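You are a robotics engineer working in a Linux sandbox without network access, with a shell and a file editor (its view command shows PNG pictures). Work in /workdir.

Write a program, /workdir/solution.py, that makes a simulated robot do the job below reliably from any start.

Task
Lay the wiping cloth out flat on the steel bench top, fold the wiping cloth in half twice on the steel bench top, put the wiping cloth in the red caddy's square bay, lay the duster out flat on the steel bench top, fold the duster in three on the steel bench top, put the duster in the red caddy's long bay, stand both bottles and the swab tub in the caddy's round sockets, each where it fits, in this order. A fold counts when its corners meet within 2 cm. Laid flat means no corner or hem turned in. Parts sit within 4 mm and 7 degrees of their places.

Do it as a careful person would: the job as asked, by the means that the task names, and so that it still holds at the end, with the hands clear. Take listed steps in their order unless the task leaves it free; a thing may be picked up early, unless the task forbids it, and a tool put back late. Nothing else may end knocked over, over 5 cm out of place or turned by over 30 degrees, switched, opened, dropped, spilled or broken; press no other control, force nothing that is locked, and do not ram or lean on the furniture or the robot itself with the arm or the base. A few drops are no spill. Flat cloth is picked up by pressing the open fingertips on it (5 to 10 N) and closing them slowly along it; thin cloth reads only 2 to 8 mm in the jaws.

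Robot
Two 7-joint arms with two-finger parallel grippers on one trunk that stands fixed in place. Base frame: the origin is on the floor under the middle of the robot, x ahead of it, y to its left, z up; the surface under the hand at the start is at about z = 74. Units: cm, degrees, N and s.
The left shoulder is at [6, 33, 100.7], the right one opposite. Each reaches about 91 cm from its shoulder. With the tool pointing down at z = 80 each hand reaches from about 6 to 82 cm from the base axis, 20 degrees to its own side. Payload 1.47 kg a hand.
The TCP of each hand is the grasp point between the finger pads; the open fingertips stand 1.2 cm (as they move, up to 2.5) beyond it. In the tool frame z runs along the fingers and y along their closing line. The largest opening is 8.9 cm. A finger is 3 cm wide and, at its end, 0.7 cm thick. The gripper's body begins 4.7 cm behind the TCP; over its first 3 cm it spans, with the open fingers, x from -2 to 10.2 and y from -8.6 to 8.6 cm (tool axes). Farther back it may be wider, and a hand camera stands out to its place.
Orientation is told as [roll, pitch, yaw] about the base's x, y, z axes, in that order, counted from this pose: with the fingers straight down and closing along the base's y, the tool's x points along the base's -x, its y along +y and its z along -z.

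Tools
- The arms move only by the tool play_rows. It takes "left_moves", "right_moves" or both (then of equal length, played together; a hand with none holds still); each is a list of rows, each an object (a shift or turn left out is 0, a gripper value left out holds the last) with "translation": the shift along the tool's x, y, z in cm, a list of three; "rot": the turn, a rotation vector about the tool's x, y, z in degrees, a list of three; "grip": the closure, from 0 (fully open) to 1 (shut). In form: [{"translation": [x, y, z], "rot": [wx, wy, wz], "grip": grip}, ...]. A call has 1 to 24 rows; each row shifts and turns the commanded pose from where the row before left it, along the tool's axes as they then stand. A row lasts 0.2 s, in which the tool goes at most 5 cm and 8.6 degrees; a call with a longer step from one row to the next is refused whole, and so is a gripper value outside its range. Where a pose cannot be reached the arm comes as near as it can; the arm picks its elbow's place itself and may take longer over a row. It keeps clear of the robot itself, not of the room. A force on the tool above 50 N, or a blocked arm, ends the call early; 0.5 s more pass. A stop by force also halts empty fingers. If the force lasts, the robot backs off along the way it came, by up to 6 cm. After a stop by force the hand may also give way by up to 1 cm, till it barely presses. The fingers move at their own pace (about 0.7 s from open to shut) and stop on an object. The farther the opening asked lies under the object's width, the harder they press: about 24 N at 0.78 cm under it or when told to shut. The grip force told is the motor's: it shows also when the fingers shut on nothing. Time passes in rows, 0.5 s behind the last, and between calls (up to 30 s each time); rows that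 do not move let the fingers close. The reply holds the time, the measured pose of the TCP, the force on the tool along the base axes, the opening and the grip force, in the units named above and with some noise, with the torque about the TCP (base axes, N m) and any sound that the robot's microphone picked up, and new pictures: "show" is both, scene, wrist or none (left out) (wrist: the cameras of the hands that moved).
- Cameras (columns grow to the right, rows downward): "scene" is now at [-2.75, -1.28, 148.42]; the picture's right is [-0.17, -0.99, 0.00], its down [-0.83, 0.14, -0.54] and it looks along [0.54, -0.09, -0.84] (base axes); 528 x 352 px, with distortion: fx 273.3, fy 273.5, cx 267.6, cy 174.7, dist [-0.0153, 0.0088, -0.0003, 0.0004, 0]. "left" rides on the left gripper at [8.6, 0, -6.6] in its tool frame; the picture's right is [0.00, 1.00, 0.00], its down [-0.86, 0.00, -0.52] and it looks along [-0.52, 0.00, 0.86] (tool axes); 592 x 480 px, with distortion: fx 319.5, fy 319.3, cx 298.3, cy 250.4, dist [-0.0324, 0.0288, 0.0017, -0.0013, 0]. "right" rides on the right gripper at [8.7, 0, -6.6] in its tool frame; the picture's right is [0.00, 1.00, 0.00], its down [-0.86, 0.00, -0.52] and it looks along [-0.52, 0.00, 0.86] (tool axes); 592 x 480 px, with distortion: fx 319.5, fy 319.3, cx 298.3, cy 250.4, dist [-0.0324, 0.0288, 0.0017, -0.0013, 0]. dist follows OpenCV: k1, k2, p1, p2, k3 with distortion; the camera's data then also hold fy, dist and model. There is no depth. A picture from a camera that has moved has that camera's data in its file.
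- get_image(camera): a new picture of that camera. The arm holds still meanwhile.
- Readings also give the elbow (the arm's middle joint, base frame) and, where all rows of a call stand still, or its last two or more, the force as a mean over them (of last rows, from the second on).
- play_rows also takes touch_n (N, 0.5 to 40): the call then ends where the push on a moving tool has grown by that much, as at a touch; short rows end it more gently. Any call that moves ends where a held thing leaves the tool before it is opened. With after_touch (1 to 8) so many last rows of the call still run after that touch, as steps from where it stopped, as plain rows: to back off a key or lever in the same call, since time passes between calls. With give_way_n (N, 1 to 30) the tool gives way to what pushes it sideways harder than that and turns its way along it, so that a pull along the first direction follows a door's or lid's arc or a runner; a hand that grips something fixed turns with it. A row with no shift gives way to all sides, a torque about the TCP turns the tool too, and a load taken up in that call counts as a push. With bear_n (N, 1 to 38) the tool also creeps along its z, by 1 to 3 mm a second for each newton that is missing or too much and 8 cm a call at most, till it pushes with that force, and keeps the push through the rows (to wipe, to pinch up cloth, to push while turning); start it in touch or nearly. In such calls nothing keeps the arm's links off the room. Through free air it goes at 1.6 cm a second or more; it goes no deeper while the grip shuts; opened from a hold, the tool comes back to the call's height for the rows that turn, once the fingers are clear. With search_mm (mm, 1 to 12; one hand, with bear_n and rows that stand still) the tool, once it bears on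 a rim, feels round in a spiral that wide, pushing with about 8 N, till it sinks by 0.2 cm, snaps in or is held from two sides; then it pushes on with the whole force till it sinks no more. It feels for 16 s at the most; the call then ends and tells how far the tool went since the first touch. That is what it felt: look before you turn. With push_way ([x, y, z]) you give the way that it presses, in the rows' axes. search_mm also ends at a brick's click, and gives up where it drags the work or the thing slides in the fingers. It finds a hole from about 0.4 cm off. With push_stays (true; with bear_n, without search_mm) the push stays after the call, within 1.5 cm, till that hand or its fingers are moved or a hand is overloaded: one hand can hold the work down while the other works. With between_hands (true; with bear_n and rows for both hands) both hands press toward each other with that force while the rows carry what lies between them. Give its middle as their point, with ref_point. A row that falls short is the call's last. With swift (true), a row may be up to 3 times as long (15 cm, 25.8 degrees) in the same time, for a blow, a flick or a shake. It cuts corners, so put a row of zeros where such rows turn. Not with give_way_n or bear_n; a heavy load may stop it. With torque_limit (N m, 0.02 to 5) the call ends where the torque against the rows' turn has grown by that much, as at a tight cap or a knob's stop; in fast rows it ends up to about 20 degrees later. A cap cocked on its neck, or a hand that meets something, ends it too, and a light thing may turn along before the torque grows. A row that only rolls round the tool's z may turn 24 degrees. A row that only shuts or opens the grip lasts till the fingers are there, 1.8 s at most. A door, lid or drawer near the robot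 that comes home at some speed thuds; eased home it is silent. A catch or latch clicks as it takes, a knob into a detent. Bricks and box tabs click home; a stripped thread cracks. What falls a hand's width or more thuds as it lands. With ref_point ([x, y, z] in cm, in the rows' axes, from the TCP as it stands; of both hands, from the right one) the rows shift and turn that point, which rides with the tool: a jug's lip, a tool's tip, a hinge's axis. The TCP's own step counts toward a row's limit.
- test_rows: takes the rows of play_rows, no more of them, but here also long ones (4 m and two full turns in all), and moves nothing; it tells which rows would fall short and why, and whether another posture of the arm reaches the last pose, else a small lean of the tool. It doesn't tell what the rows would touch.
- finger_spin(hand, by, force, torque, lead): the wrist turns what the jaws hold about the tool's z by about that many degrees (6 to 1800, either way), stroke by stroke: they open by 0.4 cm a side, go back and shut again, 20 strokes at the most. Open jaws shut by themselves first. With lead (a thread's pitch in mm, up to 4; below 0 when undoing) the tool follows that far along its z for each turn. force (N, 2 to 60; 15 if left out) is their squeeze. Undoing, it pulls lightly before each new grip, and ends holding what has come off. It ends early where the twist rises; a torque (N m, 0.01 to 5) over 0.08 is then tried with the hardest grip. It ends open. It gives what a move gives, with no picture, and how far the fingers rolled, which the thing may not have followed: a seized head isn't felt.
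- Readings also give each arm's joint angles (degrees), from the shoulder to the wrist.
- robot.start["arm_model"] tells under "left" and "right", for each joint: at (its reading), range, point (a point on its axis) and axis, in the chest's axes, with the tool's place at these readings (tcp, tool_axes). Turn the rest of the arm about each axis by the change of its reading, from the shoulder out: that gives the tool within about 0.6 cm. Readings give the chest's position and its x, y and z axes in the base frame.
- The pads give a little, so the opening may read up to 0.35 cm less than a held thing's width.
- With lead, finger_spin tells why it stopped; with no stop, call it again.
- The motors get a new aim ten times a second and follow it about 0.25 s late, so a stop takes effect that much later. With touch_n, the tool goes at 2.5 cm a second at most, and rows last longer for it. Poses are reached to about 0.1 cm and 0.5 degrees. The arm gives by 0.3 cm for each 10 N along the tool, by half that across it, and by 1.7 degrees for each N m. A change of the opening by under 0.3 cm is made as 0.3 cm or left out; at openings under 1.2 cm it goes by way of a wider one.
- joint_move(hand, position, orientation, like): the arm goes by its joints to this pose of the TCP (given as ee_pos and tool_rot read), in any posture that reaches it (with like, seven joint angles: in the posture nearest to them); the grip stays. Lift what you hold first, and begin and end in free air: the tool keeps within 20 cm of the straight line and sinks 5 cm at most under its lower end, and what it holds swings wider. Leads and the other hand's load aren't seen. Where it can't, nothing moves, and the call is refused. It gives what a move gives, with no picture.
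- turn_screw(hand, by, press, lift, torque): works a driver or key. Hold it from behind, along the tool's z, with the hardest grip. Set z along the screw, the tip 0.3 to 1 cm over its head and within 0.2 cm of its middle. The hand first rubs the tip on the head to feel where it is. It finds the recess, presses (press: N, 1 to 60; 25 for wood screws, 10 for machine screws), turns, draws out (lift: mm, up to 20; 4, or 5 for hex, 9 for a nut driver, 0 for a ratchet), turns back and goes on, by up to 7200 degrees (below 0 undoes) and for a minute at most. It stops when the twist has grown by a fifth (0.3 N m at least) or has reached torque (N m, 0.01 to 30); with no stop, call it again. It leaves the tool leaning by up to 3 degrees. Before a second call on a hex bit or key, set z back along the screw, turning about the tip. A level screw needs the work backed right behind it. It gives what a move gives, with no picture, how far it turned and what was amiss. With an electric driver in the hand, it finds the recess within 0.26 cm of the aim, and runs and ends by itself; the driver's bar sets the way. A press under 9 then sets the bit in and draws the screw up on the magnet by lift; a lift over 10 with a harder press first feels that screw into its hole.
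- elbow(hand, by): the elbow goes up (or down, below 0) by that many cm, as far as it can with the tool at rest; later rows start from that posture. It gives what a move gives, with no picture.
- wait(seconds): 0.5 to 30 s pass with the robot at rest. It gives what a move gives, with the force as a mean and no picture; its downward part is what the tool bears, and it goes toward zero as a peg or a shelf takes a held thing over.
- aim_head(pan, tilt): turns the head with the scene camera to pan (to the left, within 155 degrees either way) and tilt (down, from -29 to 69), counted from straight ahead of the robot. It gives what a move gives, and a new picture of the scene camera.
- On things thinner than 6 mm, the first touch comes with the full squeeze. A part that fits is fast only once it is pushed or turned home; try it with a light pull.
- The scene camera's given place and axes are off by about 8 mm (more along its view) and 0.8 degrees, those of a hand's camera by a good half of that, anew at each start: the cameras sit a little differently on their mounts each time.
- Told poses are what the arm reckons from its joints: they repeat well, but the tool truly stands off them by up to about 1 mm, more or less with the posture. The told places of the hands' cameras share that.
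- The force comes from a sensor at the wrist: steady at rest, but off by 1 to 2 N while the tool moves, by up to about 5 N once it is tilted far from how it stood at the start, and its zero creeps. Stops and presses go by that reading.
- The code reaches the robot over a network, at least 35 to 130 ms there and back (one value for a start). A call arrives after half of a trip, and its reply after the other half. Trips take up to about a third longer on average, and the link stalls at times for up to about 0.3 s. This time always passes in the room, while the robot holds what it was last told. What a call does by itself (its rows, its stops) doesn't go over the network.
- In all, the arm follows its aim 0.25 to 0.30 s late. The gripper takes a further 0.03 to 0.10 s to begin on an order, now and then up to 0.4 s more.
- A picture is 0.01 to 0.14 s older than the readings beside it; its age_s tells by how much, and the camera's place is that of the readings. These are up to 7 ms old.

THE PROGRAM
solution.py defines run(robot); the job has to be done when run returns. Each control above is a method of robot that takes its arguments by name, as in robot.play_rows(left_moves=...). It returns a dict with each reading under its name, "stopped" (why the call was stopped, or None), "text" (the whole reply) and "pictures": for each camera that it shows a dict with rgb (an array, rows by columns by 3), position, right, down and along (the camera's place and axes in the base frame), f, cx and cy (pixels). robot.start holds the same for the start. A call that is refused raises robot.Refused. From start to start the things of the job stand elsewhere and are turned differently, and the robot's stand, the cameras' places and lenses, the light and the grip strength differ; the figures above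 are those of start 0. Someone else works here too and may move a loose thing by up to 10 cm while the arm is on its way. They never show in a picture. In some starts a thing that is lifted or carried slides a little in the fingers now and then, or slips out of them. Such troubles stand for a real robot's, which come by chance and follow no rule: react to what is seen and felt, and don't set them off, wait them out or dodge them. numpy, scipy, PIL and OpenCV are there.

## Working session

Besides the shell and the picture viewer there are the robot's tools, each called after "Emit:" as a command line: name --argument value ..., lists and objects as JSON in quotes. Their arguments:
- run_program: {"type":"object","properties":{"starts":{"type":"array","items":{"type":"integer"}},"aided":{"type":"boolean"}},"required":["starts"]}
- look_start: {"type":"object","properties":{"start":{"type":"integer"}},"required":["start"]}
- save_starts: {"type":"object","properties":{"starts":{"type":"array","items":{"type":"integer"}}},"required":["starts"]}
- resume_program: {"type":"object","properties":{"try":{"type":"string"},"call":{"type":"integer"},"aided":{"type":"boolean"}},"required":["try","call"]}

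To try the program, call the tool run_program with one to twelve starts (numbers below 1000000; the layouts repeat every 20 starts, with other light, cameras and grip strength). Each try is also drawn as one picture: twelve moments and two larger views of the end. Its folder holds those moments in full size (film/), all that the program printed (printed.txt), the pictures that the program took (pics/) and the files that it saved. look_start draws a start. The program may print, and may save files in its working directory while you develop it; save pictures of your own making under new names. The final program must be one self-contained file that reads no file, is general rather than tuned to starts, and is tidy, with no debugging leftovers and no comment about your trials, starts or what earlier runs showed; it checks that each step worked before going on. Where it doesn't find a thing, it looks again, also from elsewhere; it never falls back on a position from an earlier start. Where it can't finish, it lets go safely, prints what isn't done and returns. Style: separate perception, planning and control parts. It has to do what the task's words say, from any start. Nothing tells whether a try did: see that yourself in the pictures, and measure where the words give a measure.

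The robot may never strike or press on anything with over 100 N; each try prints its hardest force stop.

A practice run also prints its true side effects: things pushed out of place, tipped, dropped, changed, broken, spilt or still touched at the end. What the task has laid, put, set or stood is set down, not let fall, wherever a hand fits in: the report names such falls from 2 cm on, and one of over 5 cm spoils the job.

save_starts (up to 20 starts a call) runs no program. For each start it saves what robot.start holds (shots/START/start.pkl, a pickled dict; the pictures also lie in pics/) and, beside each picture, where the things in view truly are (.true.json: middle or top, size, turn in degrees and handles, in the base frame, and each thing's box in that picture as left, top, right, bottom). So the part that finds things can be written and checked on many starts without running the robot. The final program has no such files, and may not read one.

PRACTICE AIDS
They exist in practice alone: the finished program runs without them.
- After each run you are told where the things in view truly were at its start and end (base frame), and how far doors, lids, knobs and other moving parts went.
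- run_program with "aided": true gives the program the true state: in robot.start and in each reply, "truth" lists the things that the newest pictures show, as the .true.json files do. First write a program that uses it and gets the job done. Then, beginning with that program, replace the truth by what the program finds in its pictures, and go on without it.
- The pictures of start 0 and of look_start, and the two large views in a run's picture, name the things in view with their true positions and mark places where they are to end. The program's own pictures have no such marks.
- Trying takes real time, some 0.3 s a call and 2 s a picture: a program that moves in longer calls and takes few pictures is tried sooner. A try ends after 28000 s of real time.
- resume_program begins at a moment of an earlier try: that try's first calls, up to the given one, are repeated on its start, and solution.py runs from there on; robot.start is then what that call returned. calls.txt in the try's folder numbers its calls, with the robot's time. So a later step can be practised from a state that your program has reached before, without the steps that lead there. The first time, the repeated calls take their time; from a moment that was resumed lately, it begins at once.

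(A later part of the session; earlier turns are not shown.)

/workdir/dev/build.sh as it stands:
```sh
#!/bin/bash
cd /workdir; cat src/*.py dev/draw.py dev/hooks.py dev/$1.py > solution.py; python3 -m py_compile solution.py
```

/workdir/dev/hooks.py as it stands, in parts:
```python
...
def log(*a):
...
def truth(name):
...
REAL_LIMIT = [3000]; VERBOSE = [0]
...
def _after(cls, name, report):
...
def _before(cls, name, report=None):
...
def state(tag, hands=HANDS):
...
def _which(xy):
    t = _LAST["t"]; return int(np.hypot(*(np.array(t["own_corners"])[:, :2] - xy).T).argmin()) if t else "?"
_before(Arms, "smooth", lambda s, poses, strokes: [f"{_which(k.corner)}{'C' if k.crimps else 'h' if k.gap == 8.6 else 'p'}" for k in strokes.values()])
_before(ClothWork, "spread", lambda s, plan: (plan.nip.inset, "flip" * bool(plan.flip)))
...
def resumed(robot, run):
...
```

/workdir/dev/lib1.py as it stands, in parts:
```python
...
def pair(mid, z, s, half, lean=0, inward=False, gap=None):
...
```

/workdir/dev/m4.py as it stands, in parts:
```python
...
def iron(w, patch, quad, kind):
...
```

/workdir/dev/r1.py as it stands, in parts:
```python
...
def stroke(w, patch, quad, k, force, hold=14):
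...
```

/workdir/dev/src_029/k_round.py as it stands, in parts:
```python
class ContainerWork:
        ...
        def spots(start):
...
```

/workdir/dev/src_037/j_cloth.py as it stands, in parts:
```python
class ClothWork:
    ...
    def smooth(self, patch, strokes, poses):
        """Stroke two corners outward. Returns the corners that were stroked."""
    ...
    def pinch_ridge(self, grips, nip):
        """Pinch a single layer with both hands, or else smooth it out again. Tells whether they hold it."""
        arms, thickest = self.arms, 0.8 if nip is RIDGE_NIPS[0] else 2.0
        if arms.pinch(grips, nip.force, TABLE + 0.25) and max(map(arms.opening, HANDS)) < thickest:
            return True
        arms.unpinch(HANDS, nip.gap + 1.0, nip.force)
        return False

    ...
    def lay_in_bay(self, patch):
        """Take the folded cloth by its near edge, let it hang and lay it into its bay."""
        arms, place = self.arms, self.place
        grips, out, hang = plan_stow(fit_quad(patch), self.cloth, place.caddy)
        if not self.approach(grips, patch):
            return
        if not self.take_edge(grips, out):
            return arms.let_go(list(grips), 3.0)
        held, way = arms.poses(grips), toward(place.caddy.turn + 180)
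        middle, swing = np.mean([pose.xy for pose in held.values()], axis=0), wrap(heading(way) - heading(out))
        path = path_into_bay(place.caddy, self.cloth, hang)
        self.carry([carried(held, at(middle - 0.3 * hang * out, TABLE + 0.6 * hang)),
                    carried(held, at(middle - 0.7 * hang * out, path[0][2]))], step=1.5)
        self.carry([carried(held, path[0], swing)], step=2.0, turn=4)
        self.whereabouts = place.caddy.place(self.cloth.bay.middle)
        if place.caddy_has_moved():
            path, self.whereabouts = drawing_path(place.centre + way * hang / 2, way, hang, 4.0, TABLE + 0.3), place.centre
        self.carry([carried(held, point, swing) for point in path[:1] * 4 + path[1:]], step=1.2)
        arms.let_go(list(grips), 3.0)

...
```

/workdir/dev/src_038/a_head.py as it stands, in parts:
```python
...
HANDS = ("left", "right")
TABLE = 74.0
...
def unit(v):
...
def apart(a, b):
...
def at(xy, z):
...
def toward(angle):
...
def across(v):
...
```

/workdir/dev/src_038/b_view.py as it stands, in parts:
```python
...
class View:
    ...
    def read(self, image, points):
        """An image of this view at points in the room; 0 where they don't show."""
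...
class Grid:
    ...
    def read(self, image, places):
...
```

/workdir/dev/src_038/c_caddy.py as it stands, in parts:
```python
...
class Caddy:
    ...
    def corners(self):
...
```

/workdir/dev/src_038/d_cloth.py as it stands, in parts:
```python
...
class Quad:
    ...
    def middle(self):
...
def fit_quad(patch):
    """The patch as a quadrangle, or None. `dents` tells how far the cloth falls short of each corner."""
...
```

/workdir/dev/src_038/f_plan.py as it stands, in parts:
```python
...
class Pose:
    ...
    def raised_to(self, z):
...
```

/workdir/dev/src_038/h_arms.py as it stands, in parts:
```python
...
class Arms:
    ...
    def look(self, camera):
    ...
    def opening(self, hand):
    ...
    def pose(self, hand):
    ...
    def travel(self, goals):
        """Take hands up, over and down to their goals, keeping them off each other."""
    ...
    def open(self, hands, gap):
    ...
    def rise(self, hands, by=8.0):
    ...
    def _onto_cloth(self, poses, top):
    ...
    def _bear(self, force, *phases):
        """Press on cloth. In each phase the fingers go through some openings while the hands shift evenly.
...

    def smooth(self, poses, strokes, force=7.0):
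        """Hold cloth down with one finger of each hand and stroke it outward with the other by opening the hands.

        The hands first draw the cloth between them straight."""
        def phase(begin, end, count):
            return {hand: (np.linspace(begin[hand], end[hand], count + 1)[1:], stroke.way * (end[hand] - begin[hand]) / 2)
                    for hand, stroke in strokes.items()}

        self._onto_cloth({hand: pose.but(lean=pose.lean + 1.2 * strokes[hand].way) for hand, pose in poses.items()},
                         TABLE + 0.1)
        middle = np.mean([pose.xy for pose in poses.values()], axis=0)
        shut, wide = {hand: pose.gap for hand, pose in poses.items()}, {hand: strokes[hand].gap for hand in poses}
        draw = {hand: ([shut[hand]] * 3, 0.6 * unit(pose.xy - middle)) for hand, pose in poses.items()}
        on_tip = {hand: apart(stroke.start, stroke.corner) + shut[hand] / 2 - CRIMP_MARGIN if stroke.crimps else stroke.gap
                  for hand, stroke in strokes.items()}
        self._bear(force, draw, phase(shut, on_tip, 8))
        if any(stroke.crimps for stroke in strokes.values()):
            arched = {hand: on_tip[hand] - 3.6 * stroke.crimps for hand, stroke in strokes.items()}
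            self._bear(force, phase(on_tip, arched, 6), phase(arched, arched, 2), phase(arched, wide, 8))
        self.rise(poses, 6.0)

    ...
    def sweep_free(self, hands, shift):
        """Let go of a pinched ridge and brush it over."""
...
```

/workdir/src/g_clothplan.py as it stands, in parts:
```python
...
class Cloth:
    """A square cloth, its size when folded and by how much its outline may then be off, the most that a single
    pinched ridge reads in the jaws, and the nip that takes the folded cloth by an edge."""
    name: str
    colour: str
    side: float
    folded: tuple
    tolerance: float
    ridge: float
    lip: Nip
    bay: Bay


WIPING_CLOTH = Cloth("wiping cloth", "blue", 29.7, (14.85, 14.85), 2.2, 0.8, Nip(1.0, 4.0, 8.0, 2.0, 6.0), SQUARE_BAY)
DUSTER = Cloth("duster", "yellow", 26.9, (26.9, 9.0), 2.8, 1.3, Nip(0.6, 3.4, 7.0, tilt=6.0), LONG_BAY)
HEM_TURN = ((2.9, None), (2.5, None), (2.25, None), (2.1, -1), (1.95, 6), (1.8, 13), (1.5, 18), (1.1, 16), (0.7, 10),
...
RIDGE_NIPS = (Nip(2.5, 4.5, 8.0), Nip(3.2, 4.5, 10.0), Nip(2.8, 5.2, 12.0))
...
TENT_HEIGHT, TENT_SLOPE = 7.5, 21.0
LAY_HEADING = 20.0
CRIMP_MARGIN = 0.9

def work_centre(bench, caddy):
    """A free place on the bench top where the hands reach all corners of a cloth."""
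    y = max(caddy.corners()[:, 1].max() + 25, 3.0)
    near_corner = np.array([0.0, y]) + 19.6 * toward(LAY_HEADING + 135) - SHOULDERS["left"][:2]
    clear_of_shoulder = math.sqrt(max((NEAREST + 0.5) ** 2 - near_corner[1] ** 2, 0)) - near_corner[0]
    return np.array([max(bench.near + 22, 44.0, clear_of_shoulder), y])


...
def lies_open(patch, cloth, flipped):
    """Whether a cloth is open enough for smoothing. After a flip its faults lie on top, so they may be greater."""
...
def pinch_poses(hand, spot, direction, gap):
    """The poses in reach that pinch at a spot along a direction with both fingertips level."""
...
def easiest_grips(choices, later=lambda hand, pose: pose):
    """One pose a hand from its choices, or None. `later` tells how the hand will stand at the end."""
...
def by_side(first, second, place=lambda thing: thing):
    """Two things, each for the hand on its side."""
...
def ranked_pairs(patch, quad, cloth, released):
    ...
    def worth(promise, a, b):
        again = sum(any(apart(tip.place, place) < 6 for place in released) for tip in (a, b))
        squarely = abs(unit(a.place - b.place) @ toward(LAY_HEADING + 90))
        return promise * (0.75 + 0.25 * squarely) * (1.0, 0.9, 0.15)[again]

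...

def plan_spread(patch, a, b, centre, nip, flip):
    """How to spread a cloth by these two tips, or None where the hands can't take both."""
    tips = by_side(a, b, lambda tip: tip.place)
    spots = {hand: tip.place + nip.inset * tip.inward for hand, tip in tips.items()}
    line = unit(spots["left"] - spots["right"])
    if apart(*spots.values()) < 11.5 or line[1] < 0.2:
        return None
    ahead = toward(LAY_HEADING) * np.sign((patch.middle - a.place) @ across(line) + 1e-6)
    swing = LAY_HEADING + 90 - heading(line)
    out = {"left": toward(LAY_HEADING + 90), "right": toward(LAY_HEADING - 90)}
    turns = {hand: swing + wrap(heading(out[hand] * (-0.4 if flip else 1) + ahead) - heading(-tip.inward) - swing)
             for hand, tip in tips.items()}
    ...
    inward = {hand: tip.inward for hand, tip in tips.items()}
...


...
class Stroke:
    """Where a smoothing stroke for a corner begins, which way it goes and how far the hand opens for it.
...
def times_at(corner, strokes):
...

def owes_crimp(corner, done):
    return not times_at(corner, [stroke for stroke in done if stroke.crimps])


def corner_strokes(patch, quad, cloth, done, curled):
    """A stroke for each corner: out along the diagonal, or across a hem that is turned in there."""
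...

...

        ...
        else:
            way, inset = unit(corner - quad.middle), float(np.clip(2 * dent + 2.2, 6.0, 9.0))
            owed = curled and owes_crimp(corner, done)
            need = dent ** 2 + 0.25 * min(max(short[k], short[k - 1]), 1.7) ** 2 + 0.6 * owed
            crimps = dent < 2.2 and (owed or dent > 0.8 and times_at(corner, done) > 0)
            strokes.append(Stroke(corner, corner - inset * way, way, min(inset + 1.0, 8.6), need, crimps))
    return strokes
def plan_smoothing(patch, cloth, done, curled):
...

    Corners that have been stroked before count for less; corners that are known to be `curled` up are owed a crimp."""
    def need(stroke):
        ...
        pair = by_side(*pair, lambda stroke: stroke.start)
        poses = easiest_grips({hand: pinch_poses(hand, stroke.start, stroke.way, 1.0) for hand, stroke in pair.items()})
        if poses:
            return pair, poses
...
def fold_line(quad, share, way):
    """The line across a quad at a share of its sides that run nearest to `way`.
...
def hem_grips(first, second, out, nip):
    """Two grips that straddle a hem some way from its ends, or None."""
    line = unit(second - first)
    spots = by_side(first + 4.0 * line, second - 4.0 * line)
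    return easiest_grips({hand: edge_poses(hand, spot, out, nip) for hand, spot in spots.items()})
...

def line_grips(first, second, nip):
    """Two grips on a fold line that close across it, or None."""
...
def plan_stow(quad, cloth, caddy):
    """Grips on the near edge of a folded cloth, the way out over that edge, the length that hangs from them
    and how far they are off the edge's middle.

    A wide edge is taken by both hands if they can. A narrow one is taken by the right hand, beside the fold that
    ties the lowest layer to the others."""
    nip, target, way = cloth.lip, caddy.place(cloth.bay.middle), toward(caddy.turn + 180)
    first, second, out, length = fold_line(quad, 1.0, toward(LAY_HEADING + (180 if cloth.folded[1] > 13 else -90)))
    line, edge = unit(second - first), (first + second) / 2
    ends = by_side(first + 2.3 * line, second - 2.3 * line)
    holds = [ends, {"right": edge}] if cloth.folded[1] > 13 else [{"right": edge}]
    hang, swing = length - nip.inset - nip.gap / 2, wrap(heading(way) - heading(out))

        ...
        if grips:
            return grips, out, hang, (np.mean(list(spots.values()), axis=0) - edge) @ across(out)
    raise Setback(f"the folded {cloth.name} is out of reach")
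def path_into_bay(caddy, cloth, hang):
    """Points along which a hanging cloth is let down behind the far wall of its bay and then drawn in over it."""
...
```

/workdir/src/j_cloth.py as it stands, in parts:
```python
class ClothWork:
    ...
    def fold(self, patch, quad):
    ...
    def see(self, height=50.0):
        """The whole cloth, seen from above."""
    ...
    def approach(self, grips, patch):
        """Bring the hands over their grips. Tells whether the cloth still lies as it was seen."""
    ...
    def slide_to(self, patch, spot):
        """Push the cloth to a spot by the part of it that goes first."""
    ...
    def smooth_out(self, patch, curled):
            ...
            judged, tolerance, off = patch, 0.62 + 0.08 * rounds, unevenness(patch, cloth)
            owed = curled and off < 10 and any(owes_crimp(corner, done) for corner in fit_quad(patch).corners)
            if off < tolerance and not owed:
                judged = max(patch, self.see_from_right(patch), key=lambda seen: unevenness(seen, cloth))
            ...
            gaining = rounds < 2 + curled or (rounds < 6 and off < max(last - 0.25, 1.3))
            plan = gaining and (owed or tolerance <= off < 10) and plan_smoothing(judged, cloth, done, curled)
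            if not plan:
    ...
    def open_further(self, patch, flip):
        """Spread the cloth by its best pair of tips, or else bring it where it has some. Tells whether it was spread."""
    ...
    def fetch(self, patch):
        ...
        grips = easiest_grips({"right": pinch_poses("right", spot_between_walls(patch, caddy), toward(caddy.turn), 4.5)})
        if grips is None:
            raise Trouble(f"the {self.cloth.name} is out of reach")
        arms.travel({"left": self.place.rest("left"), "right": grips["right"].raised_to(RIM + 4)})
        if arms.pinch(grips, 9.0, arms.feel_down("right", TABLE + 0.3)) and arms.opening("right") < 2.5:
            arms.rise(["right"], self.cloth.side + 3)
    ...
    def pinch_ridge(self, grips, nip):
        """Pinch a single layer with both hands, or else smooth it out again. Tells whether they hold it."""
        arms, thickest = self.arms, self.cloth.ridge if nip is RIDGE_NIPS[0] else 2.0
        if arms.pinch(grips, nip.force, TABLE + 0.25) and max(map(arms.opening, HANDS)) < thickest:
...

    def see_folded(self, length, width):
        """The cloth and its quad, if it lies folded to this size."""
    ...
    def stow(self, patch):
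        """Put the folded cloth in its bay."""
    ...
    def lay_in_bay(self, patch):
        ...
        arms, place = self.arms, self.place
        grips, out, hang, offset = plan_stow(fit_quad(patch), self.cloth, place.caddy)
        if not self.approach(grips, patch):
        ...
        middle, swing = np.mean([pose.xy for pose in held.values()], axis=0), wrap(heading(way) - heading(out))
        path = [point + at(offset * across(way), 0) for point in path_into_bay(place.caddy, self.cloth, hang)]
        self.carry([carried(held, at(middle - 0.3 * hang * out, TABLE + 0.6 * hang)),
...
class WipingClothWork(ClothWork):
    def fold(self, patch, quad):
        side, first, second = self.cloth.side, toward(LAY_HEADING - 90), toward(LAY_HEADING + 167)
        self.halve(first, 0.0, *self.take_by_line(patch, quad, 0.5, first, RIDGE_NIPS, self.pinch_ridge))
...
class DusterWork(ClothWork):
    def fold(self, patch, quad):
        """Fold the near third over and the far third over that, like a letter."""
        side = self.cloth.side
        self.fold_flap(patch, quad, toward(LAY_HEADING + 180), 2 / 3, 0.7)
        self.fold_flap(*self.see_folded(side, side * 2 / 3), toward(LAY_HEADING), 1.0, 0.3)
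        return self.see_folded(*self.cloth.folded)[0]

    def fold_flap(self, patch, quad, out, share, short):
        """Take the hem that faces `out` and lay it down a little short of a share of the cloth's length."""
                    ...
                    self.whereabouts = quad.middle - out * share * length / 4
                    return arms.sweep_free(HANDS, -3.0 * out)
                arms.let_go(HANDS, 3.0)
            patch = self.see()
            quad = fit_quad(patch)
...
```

```bash
cd /workdir && cat > dev/n13.py <<'E'
REAL_LIMIT[0] = 300
def snap(arms, cam, name):
    cv2.imwrite(f"dbg/{name}.png", arms.look(cam).rgb[..., ::-1].astype(np.uint8))
def main(robot):
    arms, place = resumed(robot, "038")
    w = DusterWork(arms, place, DUSTER); w.whereabouts = place.centre
    patch = w.see(); quad = fit_quad(patch)
    k = int(np.argmax(quad.dents)); corner = quad.corners[k]; inward = unit(quad.middle - corner)
    edge = corner + quad.dents[k] * inward
    own = _which(corner)
    def report(tag):
        snap(arms, hand, f"u{_N[0]}"); C = np.array(truth("duster")["own_corners"])[own]
        log(tag, "corner along", f"{(C[:2] - edge) @ inward:.2f} across {(C[:2] - edge) @ across(inward):.2f} z {C[2] - 74:.2f}")
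    for hand in HANDS:
        grips = easiest_grips({hand: [p for p in pinch_poses(hand, edge + 0.75 * inward, inward, 0.0) if apart(p.lean, 0) < 1]})
        if grips: break
    w.approach(grips, patch); report("before")
    arms._onto_cloth(grips, TABLE + 0.5)
    arms._bear(8.0, {hand: ([0.0] * 10, 2.0 * inward)}); report("pressed 2"); state("")
    arms._bear(8.0, {hand: ([0.0] * 10, 2.0 * inward)}); report("pressed 4"); state("")
    arms.rise([hand], 6); report("risen")
    w.see()
E
bash dev/build.sh n13
```

```text
(no output)
```

Emit:
resume_program --try "038_start81" --call 119 --aided true

```text
start 81: the program ran to its end; ended at 228 s after 2 calls; force stops 0; side effects: none; picture: runs/040_start81/film.png
truly, at the start (base frame, cm): wiping cloth middle [31.9, 41.5, 75.7], its own corners [[30.4, 50.2, 74.1], [28.0, 41.1, 74.1], [34.7, 30.1, 74.1], [44.9, 46.2, 74.1]], 35% lying open; steel bench top top [56.0, 10.0, 74.0], turned -90.0 degrees; red caddy's square bay top [34.4, -18.0, 74.4], turned -90.0 degrees; duster middle [57.6, 39.7, 76.0], its own corners [[57.4, 48.3, 74.3], [57.0, 40.3, 74.1], [58.4, 28.7, 74.1], [58.3, 43.8, 77.0]], 21% lying open; red caddy's long bay top [40.5, -34.1, 74.4], turned -90.0 degrees; degreaser bottle middle [64.6, -10.3, 79.8], turned -61.0 degrees; swab tub middle [71.3, -32.7, 77.8], turned 142.0 degrees; primer bottle middle [74.4, -11.6, 79.0], turned 49.0 degrees
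truly, at the end (base frame, cm): wiping cloth middle [51.2, 59.9, 74.6], its own corners [[38.4, 71.9, 74.1], [34.3, 52.9, 74.1], [59.3, 43.1, 74.1], [68.1, 71.4, 74.1]], 80% lying open; steel bench top top [56.0, 10.0, 74.0], turned -90.0 degrees; red caddy's square bay top [34.4, -18.0, 74.4], turned -90.0 degrees; duster middle [50.3, 5.7, 74.8], its own corners [[49.5, 0.4, 74.1], [62.1, 16.6, 74.1], [52.9, 4.5, 75.8], [35.0, -2.9, 74.1]], 55% lying open; red caddy's long bay top [40.5, -34.1, 74.4], turned -90.0 degrees; degreaser bottle middle [64.6, -10.3, 79.8], turned -61.0 degrees; swab tub middle [71.3, -32.7, 77.8], turned 142.0 degrees; primer bottle middle [74.4, -11.6, 79.0], turned 49.0 degrees; caddy middle [40.5, -24.5, 75.5], turned -90.0 degrees
```

```bash
cd /workdir && d=runs/$(ls -t runs | head -1) && cat $d/log.txt | cut -c1-260; python3 dev/mm.py 3 440 $d/dbg/0*.png $(ls -tr $d/dbg/u*.png)
```

```text
[2] t=227 r=1 SEE yellow area 0.54 open 0.55 top 76.8  
[2] t=227 r=1 Traceback (most recent call last):
  File "solution.py", line 2402, in guarded
    try: return f(*a, **k)
                ~^^^^^^^^^
  File "solution.py", line 2435, in main
    k = int(np.argmax(quad.dents)); corner = quad.corners[k]; inward = unit(quad.middle - corner)
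                      ^^^^^^^^^^
AttributeError: 'NoneType' object has no attribute 'dents'

[2] t=227 r=1 ENDls: cannot access 'runs/040_start81/dbg/u*.png': No such file or directory
```

View /workdir/pics/m.png

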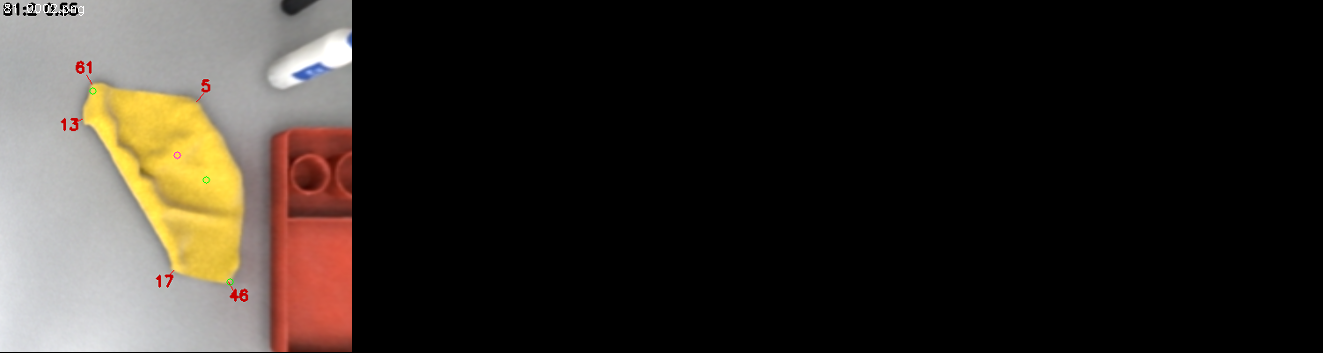

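```bash
cd /workdir && grep -E "^\[(79|98|106|119)\]" runs/038_start81/log.txt | cut -c1-200; grep -E "^(79|98|106|119) " runs/038_start81/calls.txt; grep -E "^(79|98|106|119) " runs/040_start81/calls.txt; head -3 runs/040_start81/calls.txt;  grep -E "^(139) " runs/038_start79/calls.txt runs/039_start79/calls.txt; head -3 runs/039_start79/calls.txt
```

```text
[79] t=148 r=189 SEE yellow area 0.56 open 0.57 top 76.5  
[98] t=187 r=252 SEE yellow area 0.95 open 0.97 top 75.7 sides [27.1 26.8 25.9 26. ] dents [0.7 1.7 0.3 1.6] wav 0.9 skew 0.6 short [0.5 3.9 0.9 1.9] z [0.1 0.1 1.1 0.1] unev 2.57 l
[106] t=200 r=267 SEE yellow area 0.94 open 0.97 top 75.7 sides [26.9 26.6 26.  25.8] dents [0.2 0.3 0.3 1.7] wav 0.9 skew 0.6 short [0.2 3.8 0.9 0.5] z [0.1 0.1 1.  0.1] unev 2.24 l
[119] t=229 r=291 SEE yellow area 0.93 open 0.95 top 74.9 sides [26.7 25.9 26.6 25.3] dents [0.2 0.3 0.3 1.7] wav 0.8 skew 1.0 short [0.2 4.5 0.6 0.4] z [0.1 0.2 0.8 0.1] unev 2.87 l
79 148.2 s get_image
98 187.2 s get_image
106 199.6 s get_image
119 228.9 s get_image
79 146.6 s get_image
98 185.3 s get_image
106 197.9 s get_image
119 226.5 s get_image
1 2.3 s play_rows
2 2.4 s get_image
3 4.0 s joint_move
runs/038_start79/calls.txt:139 259.8 s get_image
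runs/039_start79/calls.txt:139 259.8 s get_image
1 3.2 s play_rows
2 3.2 s get_image
3 8.1 s joint_move
```

```bash
cd /workdir && cat > dev/n13.py <<'E'
REAL_LIMIT[0] = 300
def snap(arms, cam, name):
    cv2.imwrite(f"dbg/{name}.png", arms.look(cam).rgb[..., ::-1].astype(np.uint8))
def main(robot):
    arms, place = resumed(robot, "038")
    w = DusterWork(arms, place, DUSTER); w.whereabouts = place.centre
    for _ in range(4):
        patch = w.see()
        if lies_open(patch, DUSTER, False):
            quad = fit_quad(patch); C = np.array(truth("duster")["own_corners"])
            tucked = [k for k in range(4) if quad.dents[k] > 0.9 and C[_which(quad.corners[k])][2] < 74.2]
            if tucked: break
            w.open_further(patch, True)
        else: w.open_further(patch, False)
    for k in tucked[:2]:
        corner = quad.corners[k]; inward = unit(quad.middle - corner)
        edge = corner + quad.dents[k] * inward
        own = _which(corner)
        def report(tag):
            snap(arms, hand, f"u{_N[0]}"); C = np.array(truth("duster")["own_corners"])[own]
            log(tag, own, "corner along", f"{(C[:2] - edge) @ inward:.2f} across {(C[:2] - edge) @ across(inward):.2f} z {C[2] - 74:.2f}")
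        for hand in HANDS:
            grips = easiest_grips({hand: [p for p in pinch_poses(hand, edge + 0.75 * inward, inward, 0.0) if apart(p.lean, 0) < 1]})
            if grips: break
        w.approach(grips, patch); report("before")
        arms._onto_cloth(grips, TABLE + 0.5)
        arms._bear(8.0, {hand: ([0.0] * 10, 2.0 * inward)}); report("pressed 2")
        arms._bear(8.0, {hand: ([0.0] * 10, 2.0 * inward)}); report("pressed 4")
        arms.rise([hand], 6); report("risen")
        patch = w.see()
E
bash dev/build.sh n13
```

```text
(no output)
```

Emit:
resume_program --try "038_start81" --call 119 --aided true

```text
start 81: the program ran to its end; ended at 339 s after 55 calls; force stops 0; side effects: none; picture: runs/041_start81/film.png
truly, at the start (base frame, cm): wiping cloth middle [31.9, 41.5, 75.7], its own corners [[30.4, 50.2, 74.1], [28.0, 41.1, 74.1], [34.7, 30.1, 74.1], [44.9, 46.2, 74.1]], 35% lying open; steel bench top top [56.0, 10.0, 74.0], turned -90.0 degrees; red caddy's square bay top [34.4, -18.0, 74.4], turned -90.0 degrees; duster middle [57.6, 39.7, 76.0], its own corners [[57.4, 48.3, 74.3], [57.0, 40.3, 74.1], [58.4, 28.7, 74.1], [58.3, 43.8, 77.0]], 21% lying open; red caddy's long bay top [40.5, -34.1, 74.4], turned -90.0 degrees; degreaser bottle middle [64.6, -10.3, 79.8], turned -61.0 degrees; swab tub middle [71.3, -32.7, 77.8], turned 142.0 degrees; primer bottle middle [74.4, -11.6, 79.0], turned 49.0 degrees
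truly, at the end (base frame, cm): wiping cloth middle [51.2, 59.9, 74.6], its own corners [[38.4, 71.9, 74.1], [34.3, 52.9, 74.1], [59.3, 43.1, 74.1], [68.1, 71.4, 74.1]], 80% lying open; steel bench top top [56.0, 10.0, 74.0], turned -90.0 degrees; red caddy's square bay top [34.4, -18.0, 74.4], turned -90.0 degrees; duster middle [47.8, 19.6, 74.3], its own corners [[37.9, 4.5, 74.6], [36.4, 26.7, 74.3], [54.2, 32.7, 74.8], [61.5, 10.1, 74.3]], 91% lying open; red caddy's long bay top [40.5, -34.1, 74.4], turned -90.0 degrees; degreaser bottle middle [64.6, -10.3, 79.8], turned -61.0 degrees; swab tub middle [71.3, -32.7, 77.8], turned 142.0 degrees; primer bottle middle [74.4, -11.6, 79.0], turned 49.0 degrees; caddy middle [40.5, -24.5, 75.5], turned -90.0 degrees
```

```bash
cd /workdir && d=runs/$(ls -t runs | head -1) && cat $d/log.txt | cut -c1-260; python3 dev/mm.py 4 340 $d/dbg/0*.png $(ls -tr $d/dbg/u*.png)
```

```text
[2] t=227 r=1 SEE yellow area 0.54 open 0.55 top 76.8  
[6] t=237 r=7 > spread 1.4 
[9] t=242 r=15 pinched (8.0,) [0.2, 0.24]
[10] t=247 r=24 taut 23.8 0.2 0.24
[19] t=271 r=77 SEE yellow area 0.46 open 0.47 top 77.9  
[22] t=278 r=81 > spread 1.4 
[25] t=283 r=91 pinched (8.0,) [0.32, 0.2]
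[28] t=290 r=107 taut 21.4 0.32 0.2
[40] t=320 r=159 SEE yellow area 0.91 open 0.93 top 76.0 sides [26.1 27.1 27.  23.9] dents [1.7 0.4 1.6 1.7] wav 0.5 skew 1.8 short [0.5 3.1 2.7 2.7] z [0.6 0.1 0.8 0.4] unev 3.21 l
[44] t=324 r=163 before 1 corner along 1.42 across -0.35 z 0.10
[47] t=329 r=171 pressed 2 1 corner along 3.89 across -0.23 z 0.00
[49] t=333 r=178 pressed 4 1 corner along 5.83 across -0.23 z 0.00
[51] t=334 r=180 risen 1 corner along 3.34 across -0.49 z 0.30
[55] t=339 r=184 SEE yellow area 0.89 open 0.91 top 76.0 sides [25.4 27.4 27.3 23.3] dents [2.  0.5 1.7 2. ] wav 0.5 skew 0.6 short [0.8 4.  3.  2.7] z [0.6 0.3 0.8 0.3] unev 4.89 l
[55] t=339 r=184 END
```

View /workdir/pics/m.png

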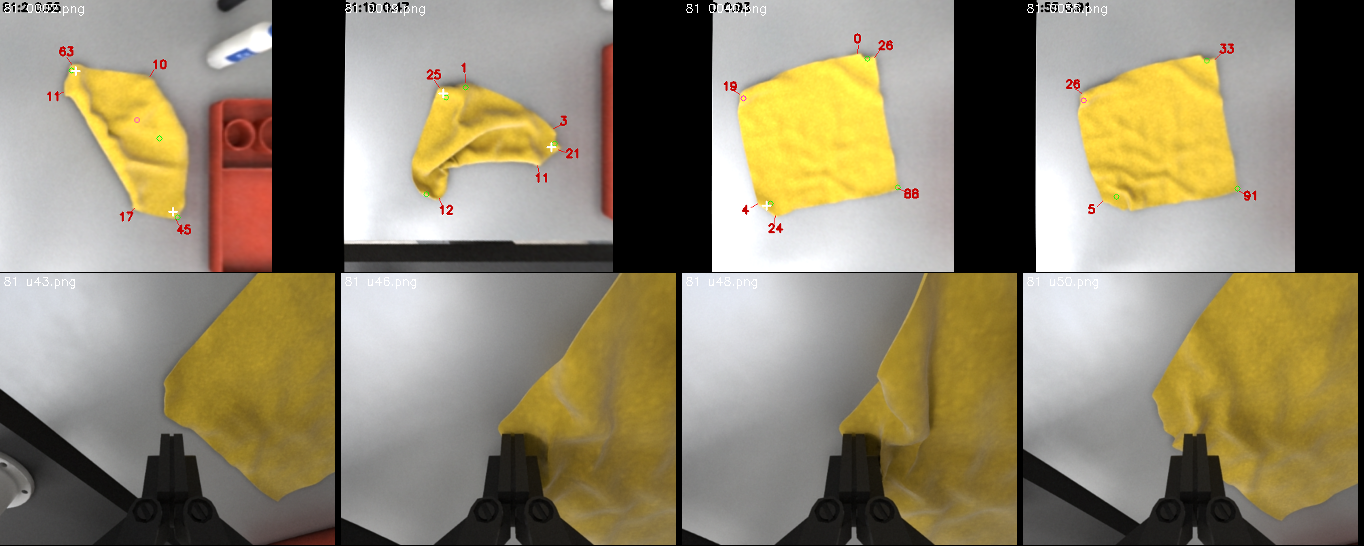

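```bash
cd /workdir && cp -r src dev/src_041 && python3 - <<'E'
import re
def sub(f, a, b, n=1):
    s=open(f).read(); assert s.count(a)>=1, (f,a); 
    if n==1: assert s.count(a)==1,(f,a,s.count(a))
    open(f,'w').write(s.replace(a,b))
g='src/g_clothplan.py'; j='src/j_cloth.py'
sub(g,'''    """A square cloth, its size when folded and by how much its outline may then be off, the most that a single
    pinched ridge reads in the jaws, and the nip that takes the folded cloth by an edge."""
    name: str
    colour: str
    side: float
    folded: tuple
    tolerance: float
    ridge: float
''','''    """A square cloth, the heading at which the hands reach its folds best, its size when folded and by how much
    its outline may then be off, and the nip that takes the folded cloth by an edge."""
    name: str
    colour: str
    side: float
    heading: float
    folded: tuple
    tolerance: float
''')
sub(g,'29.7, (14.85, 14.85), 2.2, 0.8, Nip','29.7, 20.0, (14.85, 14.85), 2.2, Nip')
sub(g,'26.9, (26.9, 9.0), 2.8, 1.3, Nip','26.9, -8.0, (26.9, 9.0), 2.8, Nip')
sub(g,'LAY_HEADING = 20.0\n','')
sub(g,'toward(LAY_HEADING + 135)','toward(WIPING_CLOTH.heading + 135)')
sub(g,'toward(LAY_HEADING + 90))\n        return promise','toward(cloth.heading + 90))\n        return promise')
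sub(g,'def plan_spread(patch, a, b, centre, nip, flip):','def plan_spread(patch, cloth, a, b, centre, nip, flip):')
sub(g,'''toward(LAY_HEADING) * np.sign''','''toward(cloth.heading) * np.sign''')
sub(g,'swing = LAY_HEADING + 90','swing = cloth.heading + 90')
sub(g,'{"left": toward(LAY_HEADING + 90), "right": toward(LAY_HEADING - 90)}','{"left": toward(cloth.heading + 90), "right": toward(cloth.heading - 90)}')
sub(g,'''def owes_crimp(corner, done):
    return not times_at(corner, [stroke for stroke in done if stroke.crimps])


''','')
sub(g,'''            owed = curled and owes_crimp(corner, done)
            need = dent ** 2 + 0.25 * min(max(short[k], short[k - 1]), 1.7) ** 2 + 0.6 * owed
            crimps = dent < 2.2 and (owed or dent > 0.8 and times_at(corner, done) > 0)
''','''            need = dent ** 2 + 0.25 * min(max(short[k], short[k - 1]), 1.7) ** 2
            crimps = curled and 1.05 < dent < 2.2 and times_at(corner, done) == 1
''')
sub(g,'''    Corners that have been stroked before count for less; corners that are known to be `curled` up are owed a crimp."""''',
'''    Corners that have been stroked before count for less. Where they are known to be `curled` up, they are then crimped."""''')
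sub(g,'''    """Grips on the near edge of a folded cloth, the way out over that edge, the length that hangs from them
    and how far they are off the edge's middle.

    A wide edge is taken by both hands if they can. A narrow one is taken by the right hand, beside the fold that
    ties the lowest layer to the others."""
    nip, target, way = cloth.lip, caddy.place(cloth.bay.middle), toward(caddy.turn + 180)
    first, second, out, length = fold_line(quad, 1.0, toward(LAY_HEADING + (180 if cloth.folded[1] > 13 else -90)))
    line, edge = unit(second - first), (first + second) / 2
    ends = by_side(first + 2.3 * line, second - 2.3 * line)
    holds = [ends, {"right": edge}] if cloth.folded[1] > 13 else [{"right": edge}]
''','''    """Grips on an edge of a folded cloth, the way out over that edge and the length that hangs from them.

    A square is taken by its near edge, with both hands if they can. A strip is taken by its right end."""
    nip, target, way = cloth.lip, caddy.place(cloth.bay.middle), toward(caddy.turn + 180)
    square = cloth.folded[0] == cloth.folded[1]
    first, second, out, length = fold_line(quad, 1.0, toward(cloth.heading + (180 if square else -90)))
    line, edge = unit(second - first), (first + second) / 2
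    holds = [by_side(first + 2.3 * line, second - 2.3 * line)] * square + [{"right": edge}]
''')
sub(g,'''            return grips, out, hang, (np.mean(list(spots.values()), axis=0) - edge) @ across(out)''','''            return grips, out, hang''')
sub(g,'''def line_grips(first''','''def flap_strokes(first, second, way):
    """Strokes from both ends of a fold over its flap, which lies toward `way`."""
    line = unit(second - first)
    starts = by_side(first + 2.6 * line + 1.6 * way, second - 2.6 * line + 1.6 * way)
    return {hand: Stroke(start + 9.0 * way, start, way, 8.6, 0.0) for hand, start in starts.items()}


def stroke_poses(strokes):
    return easiest_grips({hand: pinch_poses(hand, stroke.start, stroke.way, 1.0) for hand, stroke in strokes.items()})


def line_grips(first''')
sub(g,'''        poses = easiest_grips({hand: pinch_poses(hand, stroke.start, stroke.way, 1.0) for hand, stroke in pair.items()})
''','''        poses = stroke_poses(pair)
''')
sub(j,'''            owed = curled and off < 10 and any(owes_crimp(corner, done) for corner in fit_quad(patch).corners)
            if off < tolerance and not owed:''','''            if off < tolerance:''')
sub(j,'gaining and (owed or tolerance <= off < 10) and','gaining and tolerance <= off < 10 and')
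sub(j,'plan_spread(patch, a, b,','plan_spread(patch, self.cloth, a, b,')
sub(j,'toward(LAY_HEADING + 90)','toward(self.cloth.heading + 90)')
sub(j,'arms, thickest = self.arms, self.cloth.ridge if nip is RIDGE_NIPS[0] else 2.0','arms, thickest = self.arms, 0.8 if nip is RIDGE_NIPS[0] else 2.0')
sub(j,'grips, out, hang, offset = plan_stow','grips, out, hang = plan_stow')
sub(j,'[point + at(offset * across(way), 0) for point in path_into_bay(place.caddy, self.cloth, hang)]','path_into_bay(place.caddy, self.cloth, hang)')
sub(j,'toward(LAY_HEADING - 90), toward(LAY_HEADING + 167)','toward(self.cloth.heading - 90), toward(self.cloth.heading + 167)')
sub(j,'''        side = self.cloth.side
        self.fold_flap(patch, quad, toward(LAY_HEADING + 180), 2 / 3, 0.7)
        self.fold_flap(*self.see_folded(side, side * 2 / 3), toward(LAY_HEADING), 1.0, 0.3)
''','''        side, ahead = self.cloth.side, toward(self.cloth.heading)
        self.fold_flap(patch, quad, -ahead, 2 / 3, 0.7)
        self.fold_flap(*self.see_folded(side, side * 2 / 3), ahead, 1.0, 0.3)
''')
sub(j,'''            if grips is None:
                break
            if self.approach(grips, patch):
                if arms.lift_hem''','''            if grips is None:
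                self.slide_to(patch, patch.middle - 6.0 * out)
            elif self.approach(grips, patch):
                if arms.lift_hem''')
sub(j,'''                    return arms.sweep_free(HANDS, -3.0 * out)
''','''                    arms.sweep_free(HANDS, -3.0 * out)
                    return self.iron(flap_strokes(*fold_line(quad, 1 - share / 2, out)[:2], -out))
''')
sub(j,'''    def see_folded(self''','''    def iron(self, strokes):
        """Press a fresh fold and stroke its flap flat."""
        poses = stroke_poses(strokes)
        if poses:
            self.arms.travel({hand: pose.raised_to(TABLE + 9) for hand, pose in poses.items()})
            self.arms.smooth(poses, strokes)

    def see_folded(self''')
E
grep -n "LAY_HEADING" src/*.py dev/hooks.py dev/mock.py dev/n11.py dev/n3.py
cat > dev/n12.py <<'E'
REAL_LIMIT[0] = 400
def snap(arms, cam, name):
    cv2.imwrite(f"dbg/{name}.png", arms.look(cam).rgb[..., ::-1].astype(np.uint8))
def _lifted(s, r, grips, *a, **k):
    log("pinched", "hem", [s.opening(h) for h in grips])
_after(Arms, "lift_hem", _lifted)
def _pre(s, strokes):
    snap(s.arms, "left", f"g{_N[0]}"); log(truth("duster")["own_corners"]); return ()
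_before(ClothWork, "iron", _pre)
_after(ClothWork, "see", lambda s, r, *a: log(truth("duster")["own_corners"]))
def main(robot):
    arms, place = resumed(robot, "038")
    w = DusterWork(arms, place, replace(DUSTER, heading=20)); w.whereabouts = place.centre
    patch = w.see()
    w.stow(w.fold(patch, fit_quad(patch)))
E
bash dev/build.sh n12
```

```text
(no output)
```

Emit:
resume_program --try "038_start79" --call 139 --aided true

```text
start 79: the program ran to its end; ended at 401 s after 70 calls; force stops 0; side effects: none; picture: runs/042_start79/film.png
truly, at the start (base frame, cm): wiping cloth middle [38.4, 20.0, 75.6], its own corners [[35.6, 29.5, 74.2], [35.1, 18.6, 74.1], [43.2, 9.9, 74.1], [52.2, 22.2, 74.1]], 35% lying open; steel bench top top [61.0, -5.0, 74.0], turned -90.0 degrees; red caddy's square bay top [39.4, -33.0, 74.4], turned -90.0 degrees; duster middle [61.3, 25.9, 75.8], its own corners [[64.1, 34.9, 74.5], [62.0, 26.0, 74.1], [63.6, 14.2, 74.6], [62.3, 28.9, 79.3]], 25% lying open; red caddy's long bay top [45.5, -49.1, 74.4], turned -90.0 degrees; degreaser bottle middle [67.7, -55.6, 79.8], turned 13.0 degrees; swab tub middle [60.6, -12.4, 77.8], turned -145.0 degrees; primer bottle middle [65.9, -27.4, 79.0], turned -29.0 degrees; caddy middle [45.5, -39.5, 75.5], turned -90.0 degrees
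truly, at the end (base frame, cm): wiping cloth middle [59.6, 44.3, 74.7], its own corners [[51.7, 57.9, 74.1], [51.3, 37.3, 74.1], [55.6, 30.2, 74.6], [77.4, 48.5, 74.1]], 66% lying open; steel bench top top [61.0, -5.0, 74.0], turned -90.0 degrees; red caddy's square bay top [39.4, -33.0, 74.4], turned -90.0 degrees; duster middle [46.1, -48.4, 74.8], its own corners [[58.6, -43.9, 76.1], [34.0, -44.4, 76.5], [33.0, -52.2, 74.6], [58.4, -51.6, 74.7]], 36% lying open; red caddy's long bay top [45.5, -49.1, 74.4], turned -90.0 degrees; degreaser bottle middle [69.4, -52.3, 79.8], turned 16.0 degrees; swab tub middle [69.5, -36.3, 77.8], turned 161.0 degrees; primer bottle middle [65.9, -27.4, 79.0], turned -29.0 degrees; caddy middle [45.5, -39.5, 75.5], turned -90.0 degrees
```

```bash
cd /workdir && d=runs/$(ls -t runs | head -1) && cat $d/log.txt | cut -c1-220; python3 dev/mm.py 3 440 $(ls -tr $d/dbg/*.png)
```

```text
[3] t=265 r=4 SEE yellow area 0.97 open 0.99 top 75.1 sides [26.5 26.3 26.8 26.5] dents [0.3 0.4 0.1 0.2] wav 0.2 skew 1.0 short [0.3 0.6 0.9 0.3] z [0.1 0.4 0.7 0.1] unev 0.41 l
[3] t=265 r=4 [[56.7, 19.3, 74.1], [66.0, -5.5, 74.4], [41.1, -14.6, 74.7], [32.5, 9.7, 74.1]]
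[11] t=281 r=24 pinched hem [0.2, 0.2]
[16] t=290 r=58 [[58.9, 19.8, 74.1], [66.9, -5.1, 74.3], [56.9, -8.6, 74.3], [49.9, 13.9, 76.0]]
[16] t=290 r=58 > iron
[18] t=294 r=59 > smooth 0h 1h
[27] t=310 r=77 SEE yellow area 0.66 open 0.67 top 75.7 sides [27.  18.4 25.8 17.8] dents [0.5 0.5 0.2 0. ] wav 0.4 skew 0.4 short [1.1 0.4 8.1 8.6] z [0.1 0.4 0.3 0.5] unev 7.41 l
[27] t=310 r=77 [[64.0, 20.2, 74.1], [70.3, -5.2, 74.4], [60.2, -7.9, 74.3], [56.0, 15.9, 74.5]]
[27] t=310 r=77 JUDGE 0.90 pairs [20.6 28.5 27.4  8.3 28.  28.4] z [0.1 0.1 0.6 0.1]
[35] t=327 r=99 pinched hem [0.15, 0.2]
[40] t=337 r=119 [[45.8, 14.8, 75.8], [48.8, -8.8, 75.8], [56.7, -9.1, 74.3], [52.8, 15.4, 74.2]]
[40] t=337 r=119 > iron
[42] t=340 r=120 > smooth 3h 2h
[51] t=359 r=137 SEE yellow area 0.34 open 0.36 top 75.8 sides [26.4  9.2 27.5  9.3] dents [0.1 0.3 0.3 0.2] wav 0.3 skew 0.2 
[51] t=359 r=137 [[39.4, 13.9, 75.8], [42.9, -9.6, 75.8], [50.9, -9.9, 74.3], [46.3, 14.7, 74.2]]
[51] t=359 r=137 JUDGE 0.71 len 23.8 25.0 across [6.9 7.8] along [0.4 1.6] z [1.8 1.8 0.3 0.2]
[52] t=359 r=137 > lay_in_bay
[58] t=370 r=152 pinched hem [0.24]
[70] t=401 r=210 SEE yellow area 0.35 open 0.36 top 76.5 sides [26.8  9.5 27.2  9.2] dents [0.  0.5 0.3 0. ] wav 0.1 skew 0.2 
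[70] t=401 r=210 [[58.6, -43.9, 76.1], [34.0, -44.4, 76.5], [33.0, -52.2, 74.6], [58.4, -51.6, 74.7]]
[70] t=401 r=210 JUDGE 0.60 len 24.6 25.4 across [7.7 7.8] along [0.4 1.2] z [2.1 2.5 0.6 0.7]
[70] t=401 r=210 IN BAY [-1.2 -0.6]
[70] t=401 r=210 END
```

View /workdir/pics/m.png

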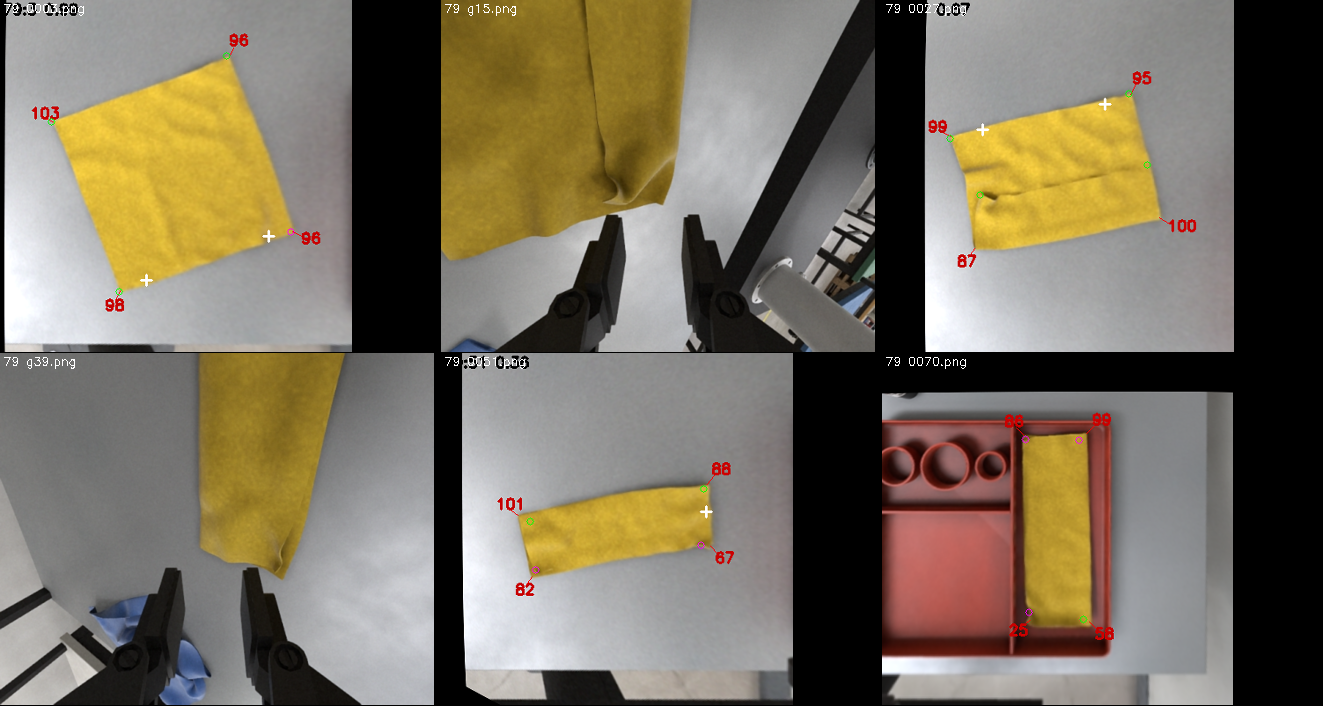

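```bash
cd /workdir && python3 - <<'E'
def sub(f, a, b):
    s=open(f).read(); assert s.count(a)==1,(f,a,s.count(a))
    open(f,'w').write(s.replace(a,b))
g='src/g_clothplan.py'; j='src/j_cloth.py'
sub(g,'"""Two grips that straddle a hem some way from its ends, or None."""','"""Two grips that straddle a hem at its ends, or None."""')
sub(g,'by_side(first + 4.0 * line, second - 4.0 * line)','by_side(first + 2.2 * line, second - 2.2 * line)')
sub(g,'''    starts = by_side(first + 2.6 * line + 1.6 * way, second - 2.6 * line + 1.6 * way)
    return {hand: Stroke(start + 9.0 * way, start, way, 8.6, 0.0) for hand, start in starts.items()}
''','''    strokes = [Stroke(end + 9.0 * way, end + 3.0 * inward + 2.2 * way, unit(way - 0.25 * inward), 8.6, 0.0)
               for end, inward in ((first, line), (second, -line))]
    return by_side(*strokes, lambda stroke: stroke.start)
''')
sub(j,'''            self.arms.smooth(poses, strokes)

    def see_folded''','''            self.arms.smooth(poses, strokes, tilt=2.6)

    def see_folded''')
h='src/h_arms.py'
sub(h,'def smooth(self, poses, strokes, force=7.0):','def smooth(self, poses, strokes, force=7.0, tilt=1.2):')
sub(h,'pose.lean + 1.2 * strokes[hand].way','pose.lean + tilt * strokes[hand].way')
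sub(h,'''        The hands first draw the cloth between them straight."""''','''        The hands first draw the cloth between them straight; they `tilt` so that the holding finger presses harder."""''')
sub('dev/hooks.py','lambda s, poses, strokes: [','lambda s, poses, strokes, **k: [')
E
bash dev/build.sh n12
```

```text
(no output)
```

Emit:
resume_program --try "038_start79" --call 139 --aided true

```text
start 79: the program ran to its end; ended at 463 s after 104 calls; force stops 0; side effects: none; picture: runs/043_start79/film.png
truly, at the start (base frame, cm): wiping cloth middle [38.4, 20.0, 75.6], its own corners [[35.6, 29.5, 74.2], [35.1, 18.6, 74.1], [43.2, 9.9, 74.1], [52.2, 22.2, 74.1]], 35% lying open; steel bench top top [61.0, -5.0, 74.0], turned -90.0 degrees; red caddy's square bay top [39.4, -33.0, 74.4], turned -90.0 degrees; duster middle [61.3, 25.9, 75.8], its own corners [[64.1, 34.9, 74.5], [62.0, 26.0, 74.1], [63.6, 14.2, 74.6], [62.3, 28.9, 79.3]], 25% lying open; red caddy's long bay top [45.5, -49.1, 74.4], turned -90.0 degrees; degreaser bottle middle [67.7, -55.6, 79.8], turned 13.0 degrees; swab tub middle [60.6, -12.4, 77.8], turned -145.0 degrees; primer bottle middle [65.9, -27.4, 79.0], turned -29.0 degrees; caddy middle [45.5, -39.5, 75.5], turned -90.0 degrees
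truly, at the end (base frame, cm): wiping cloth middle [59.6, 44.3, 74.7], its own corners [[51.7, 57.9, 74.1], [51.3, 37.3, 74.1], [55.6, 30.2, 74.6], [77.4, 48.5, 74.1]], 66% lying open; steel bench top top [61.0, -5.0, 74.0], turned -90.0 degrees; red caddy's square bay top [39.4, -33.0, 74.4], turned -90.0 degrees; duster middle [45.8, -49.2, 74.7], its own corners [[59.1, -44.9, 74.6], [33.8, -44.8, 76.7], [32.5, -51.8, 74.8], [58.9, -53.6, 74.8]], 36% lying open; red caddy's long bay top [45.5, -49.1, 74.4], turned -90.0 degrees; degreaser bottle middle [69.4, -52.3, 79.8], turned 16.0 degrees; swab tub middle [69.5, -36.3, 77.8], turned 161.0 degrees; primer bottle middle [65.9, -27.4, 79.0], turned -29.0 degrees; caddy middle [45.5, -39.5, 75.5], turned -90.0 degrees
```

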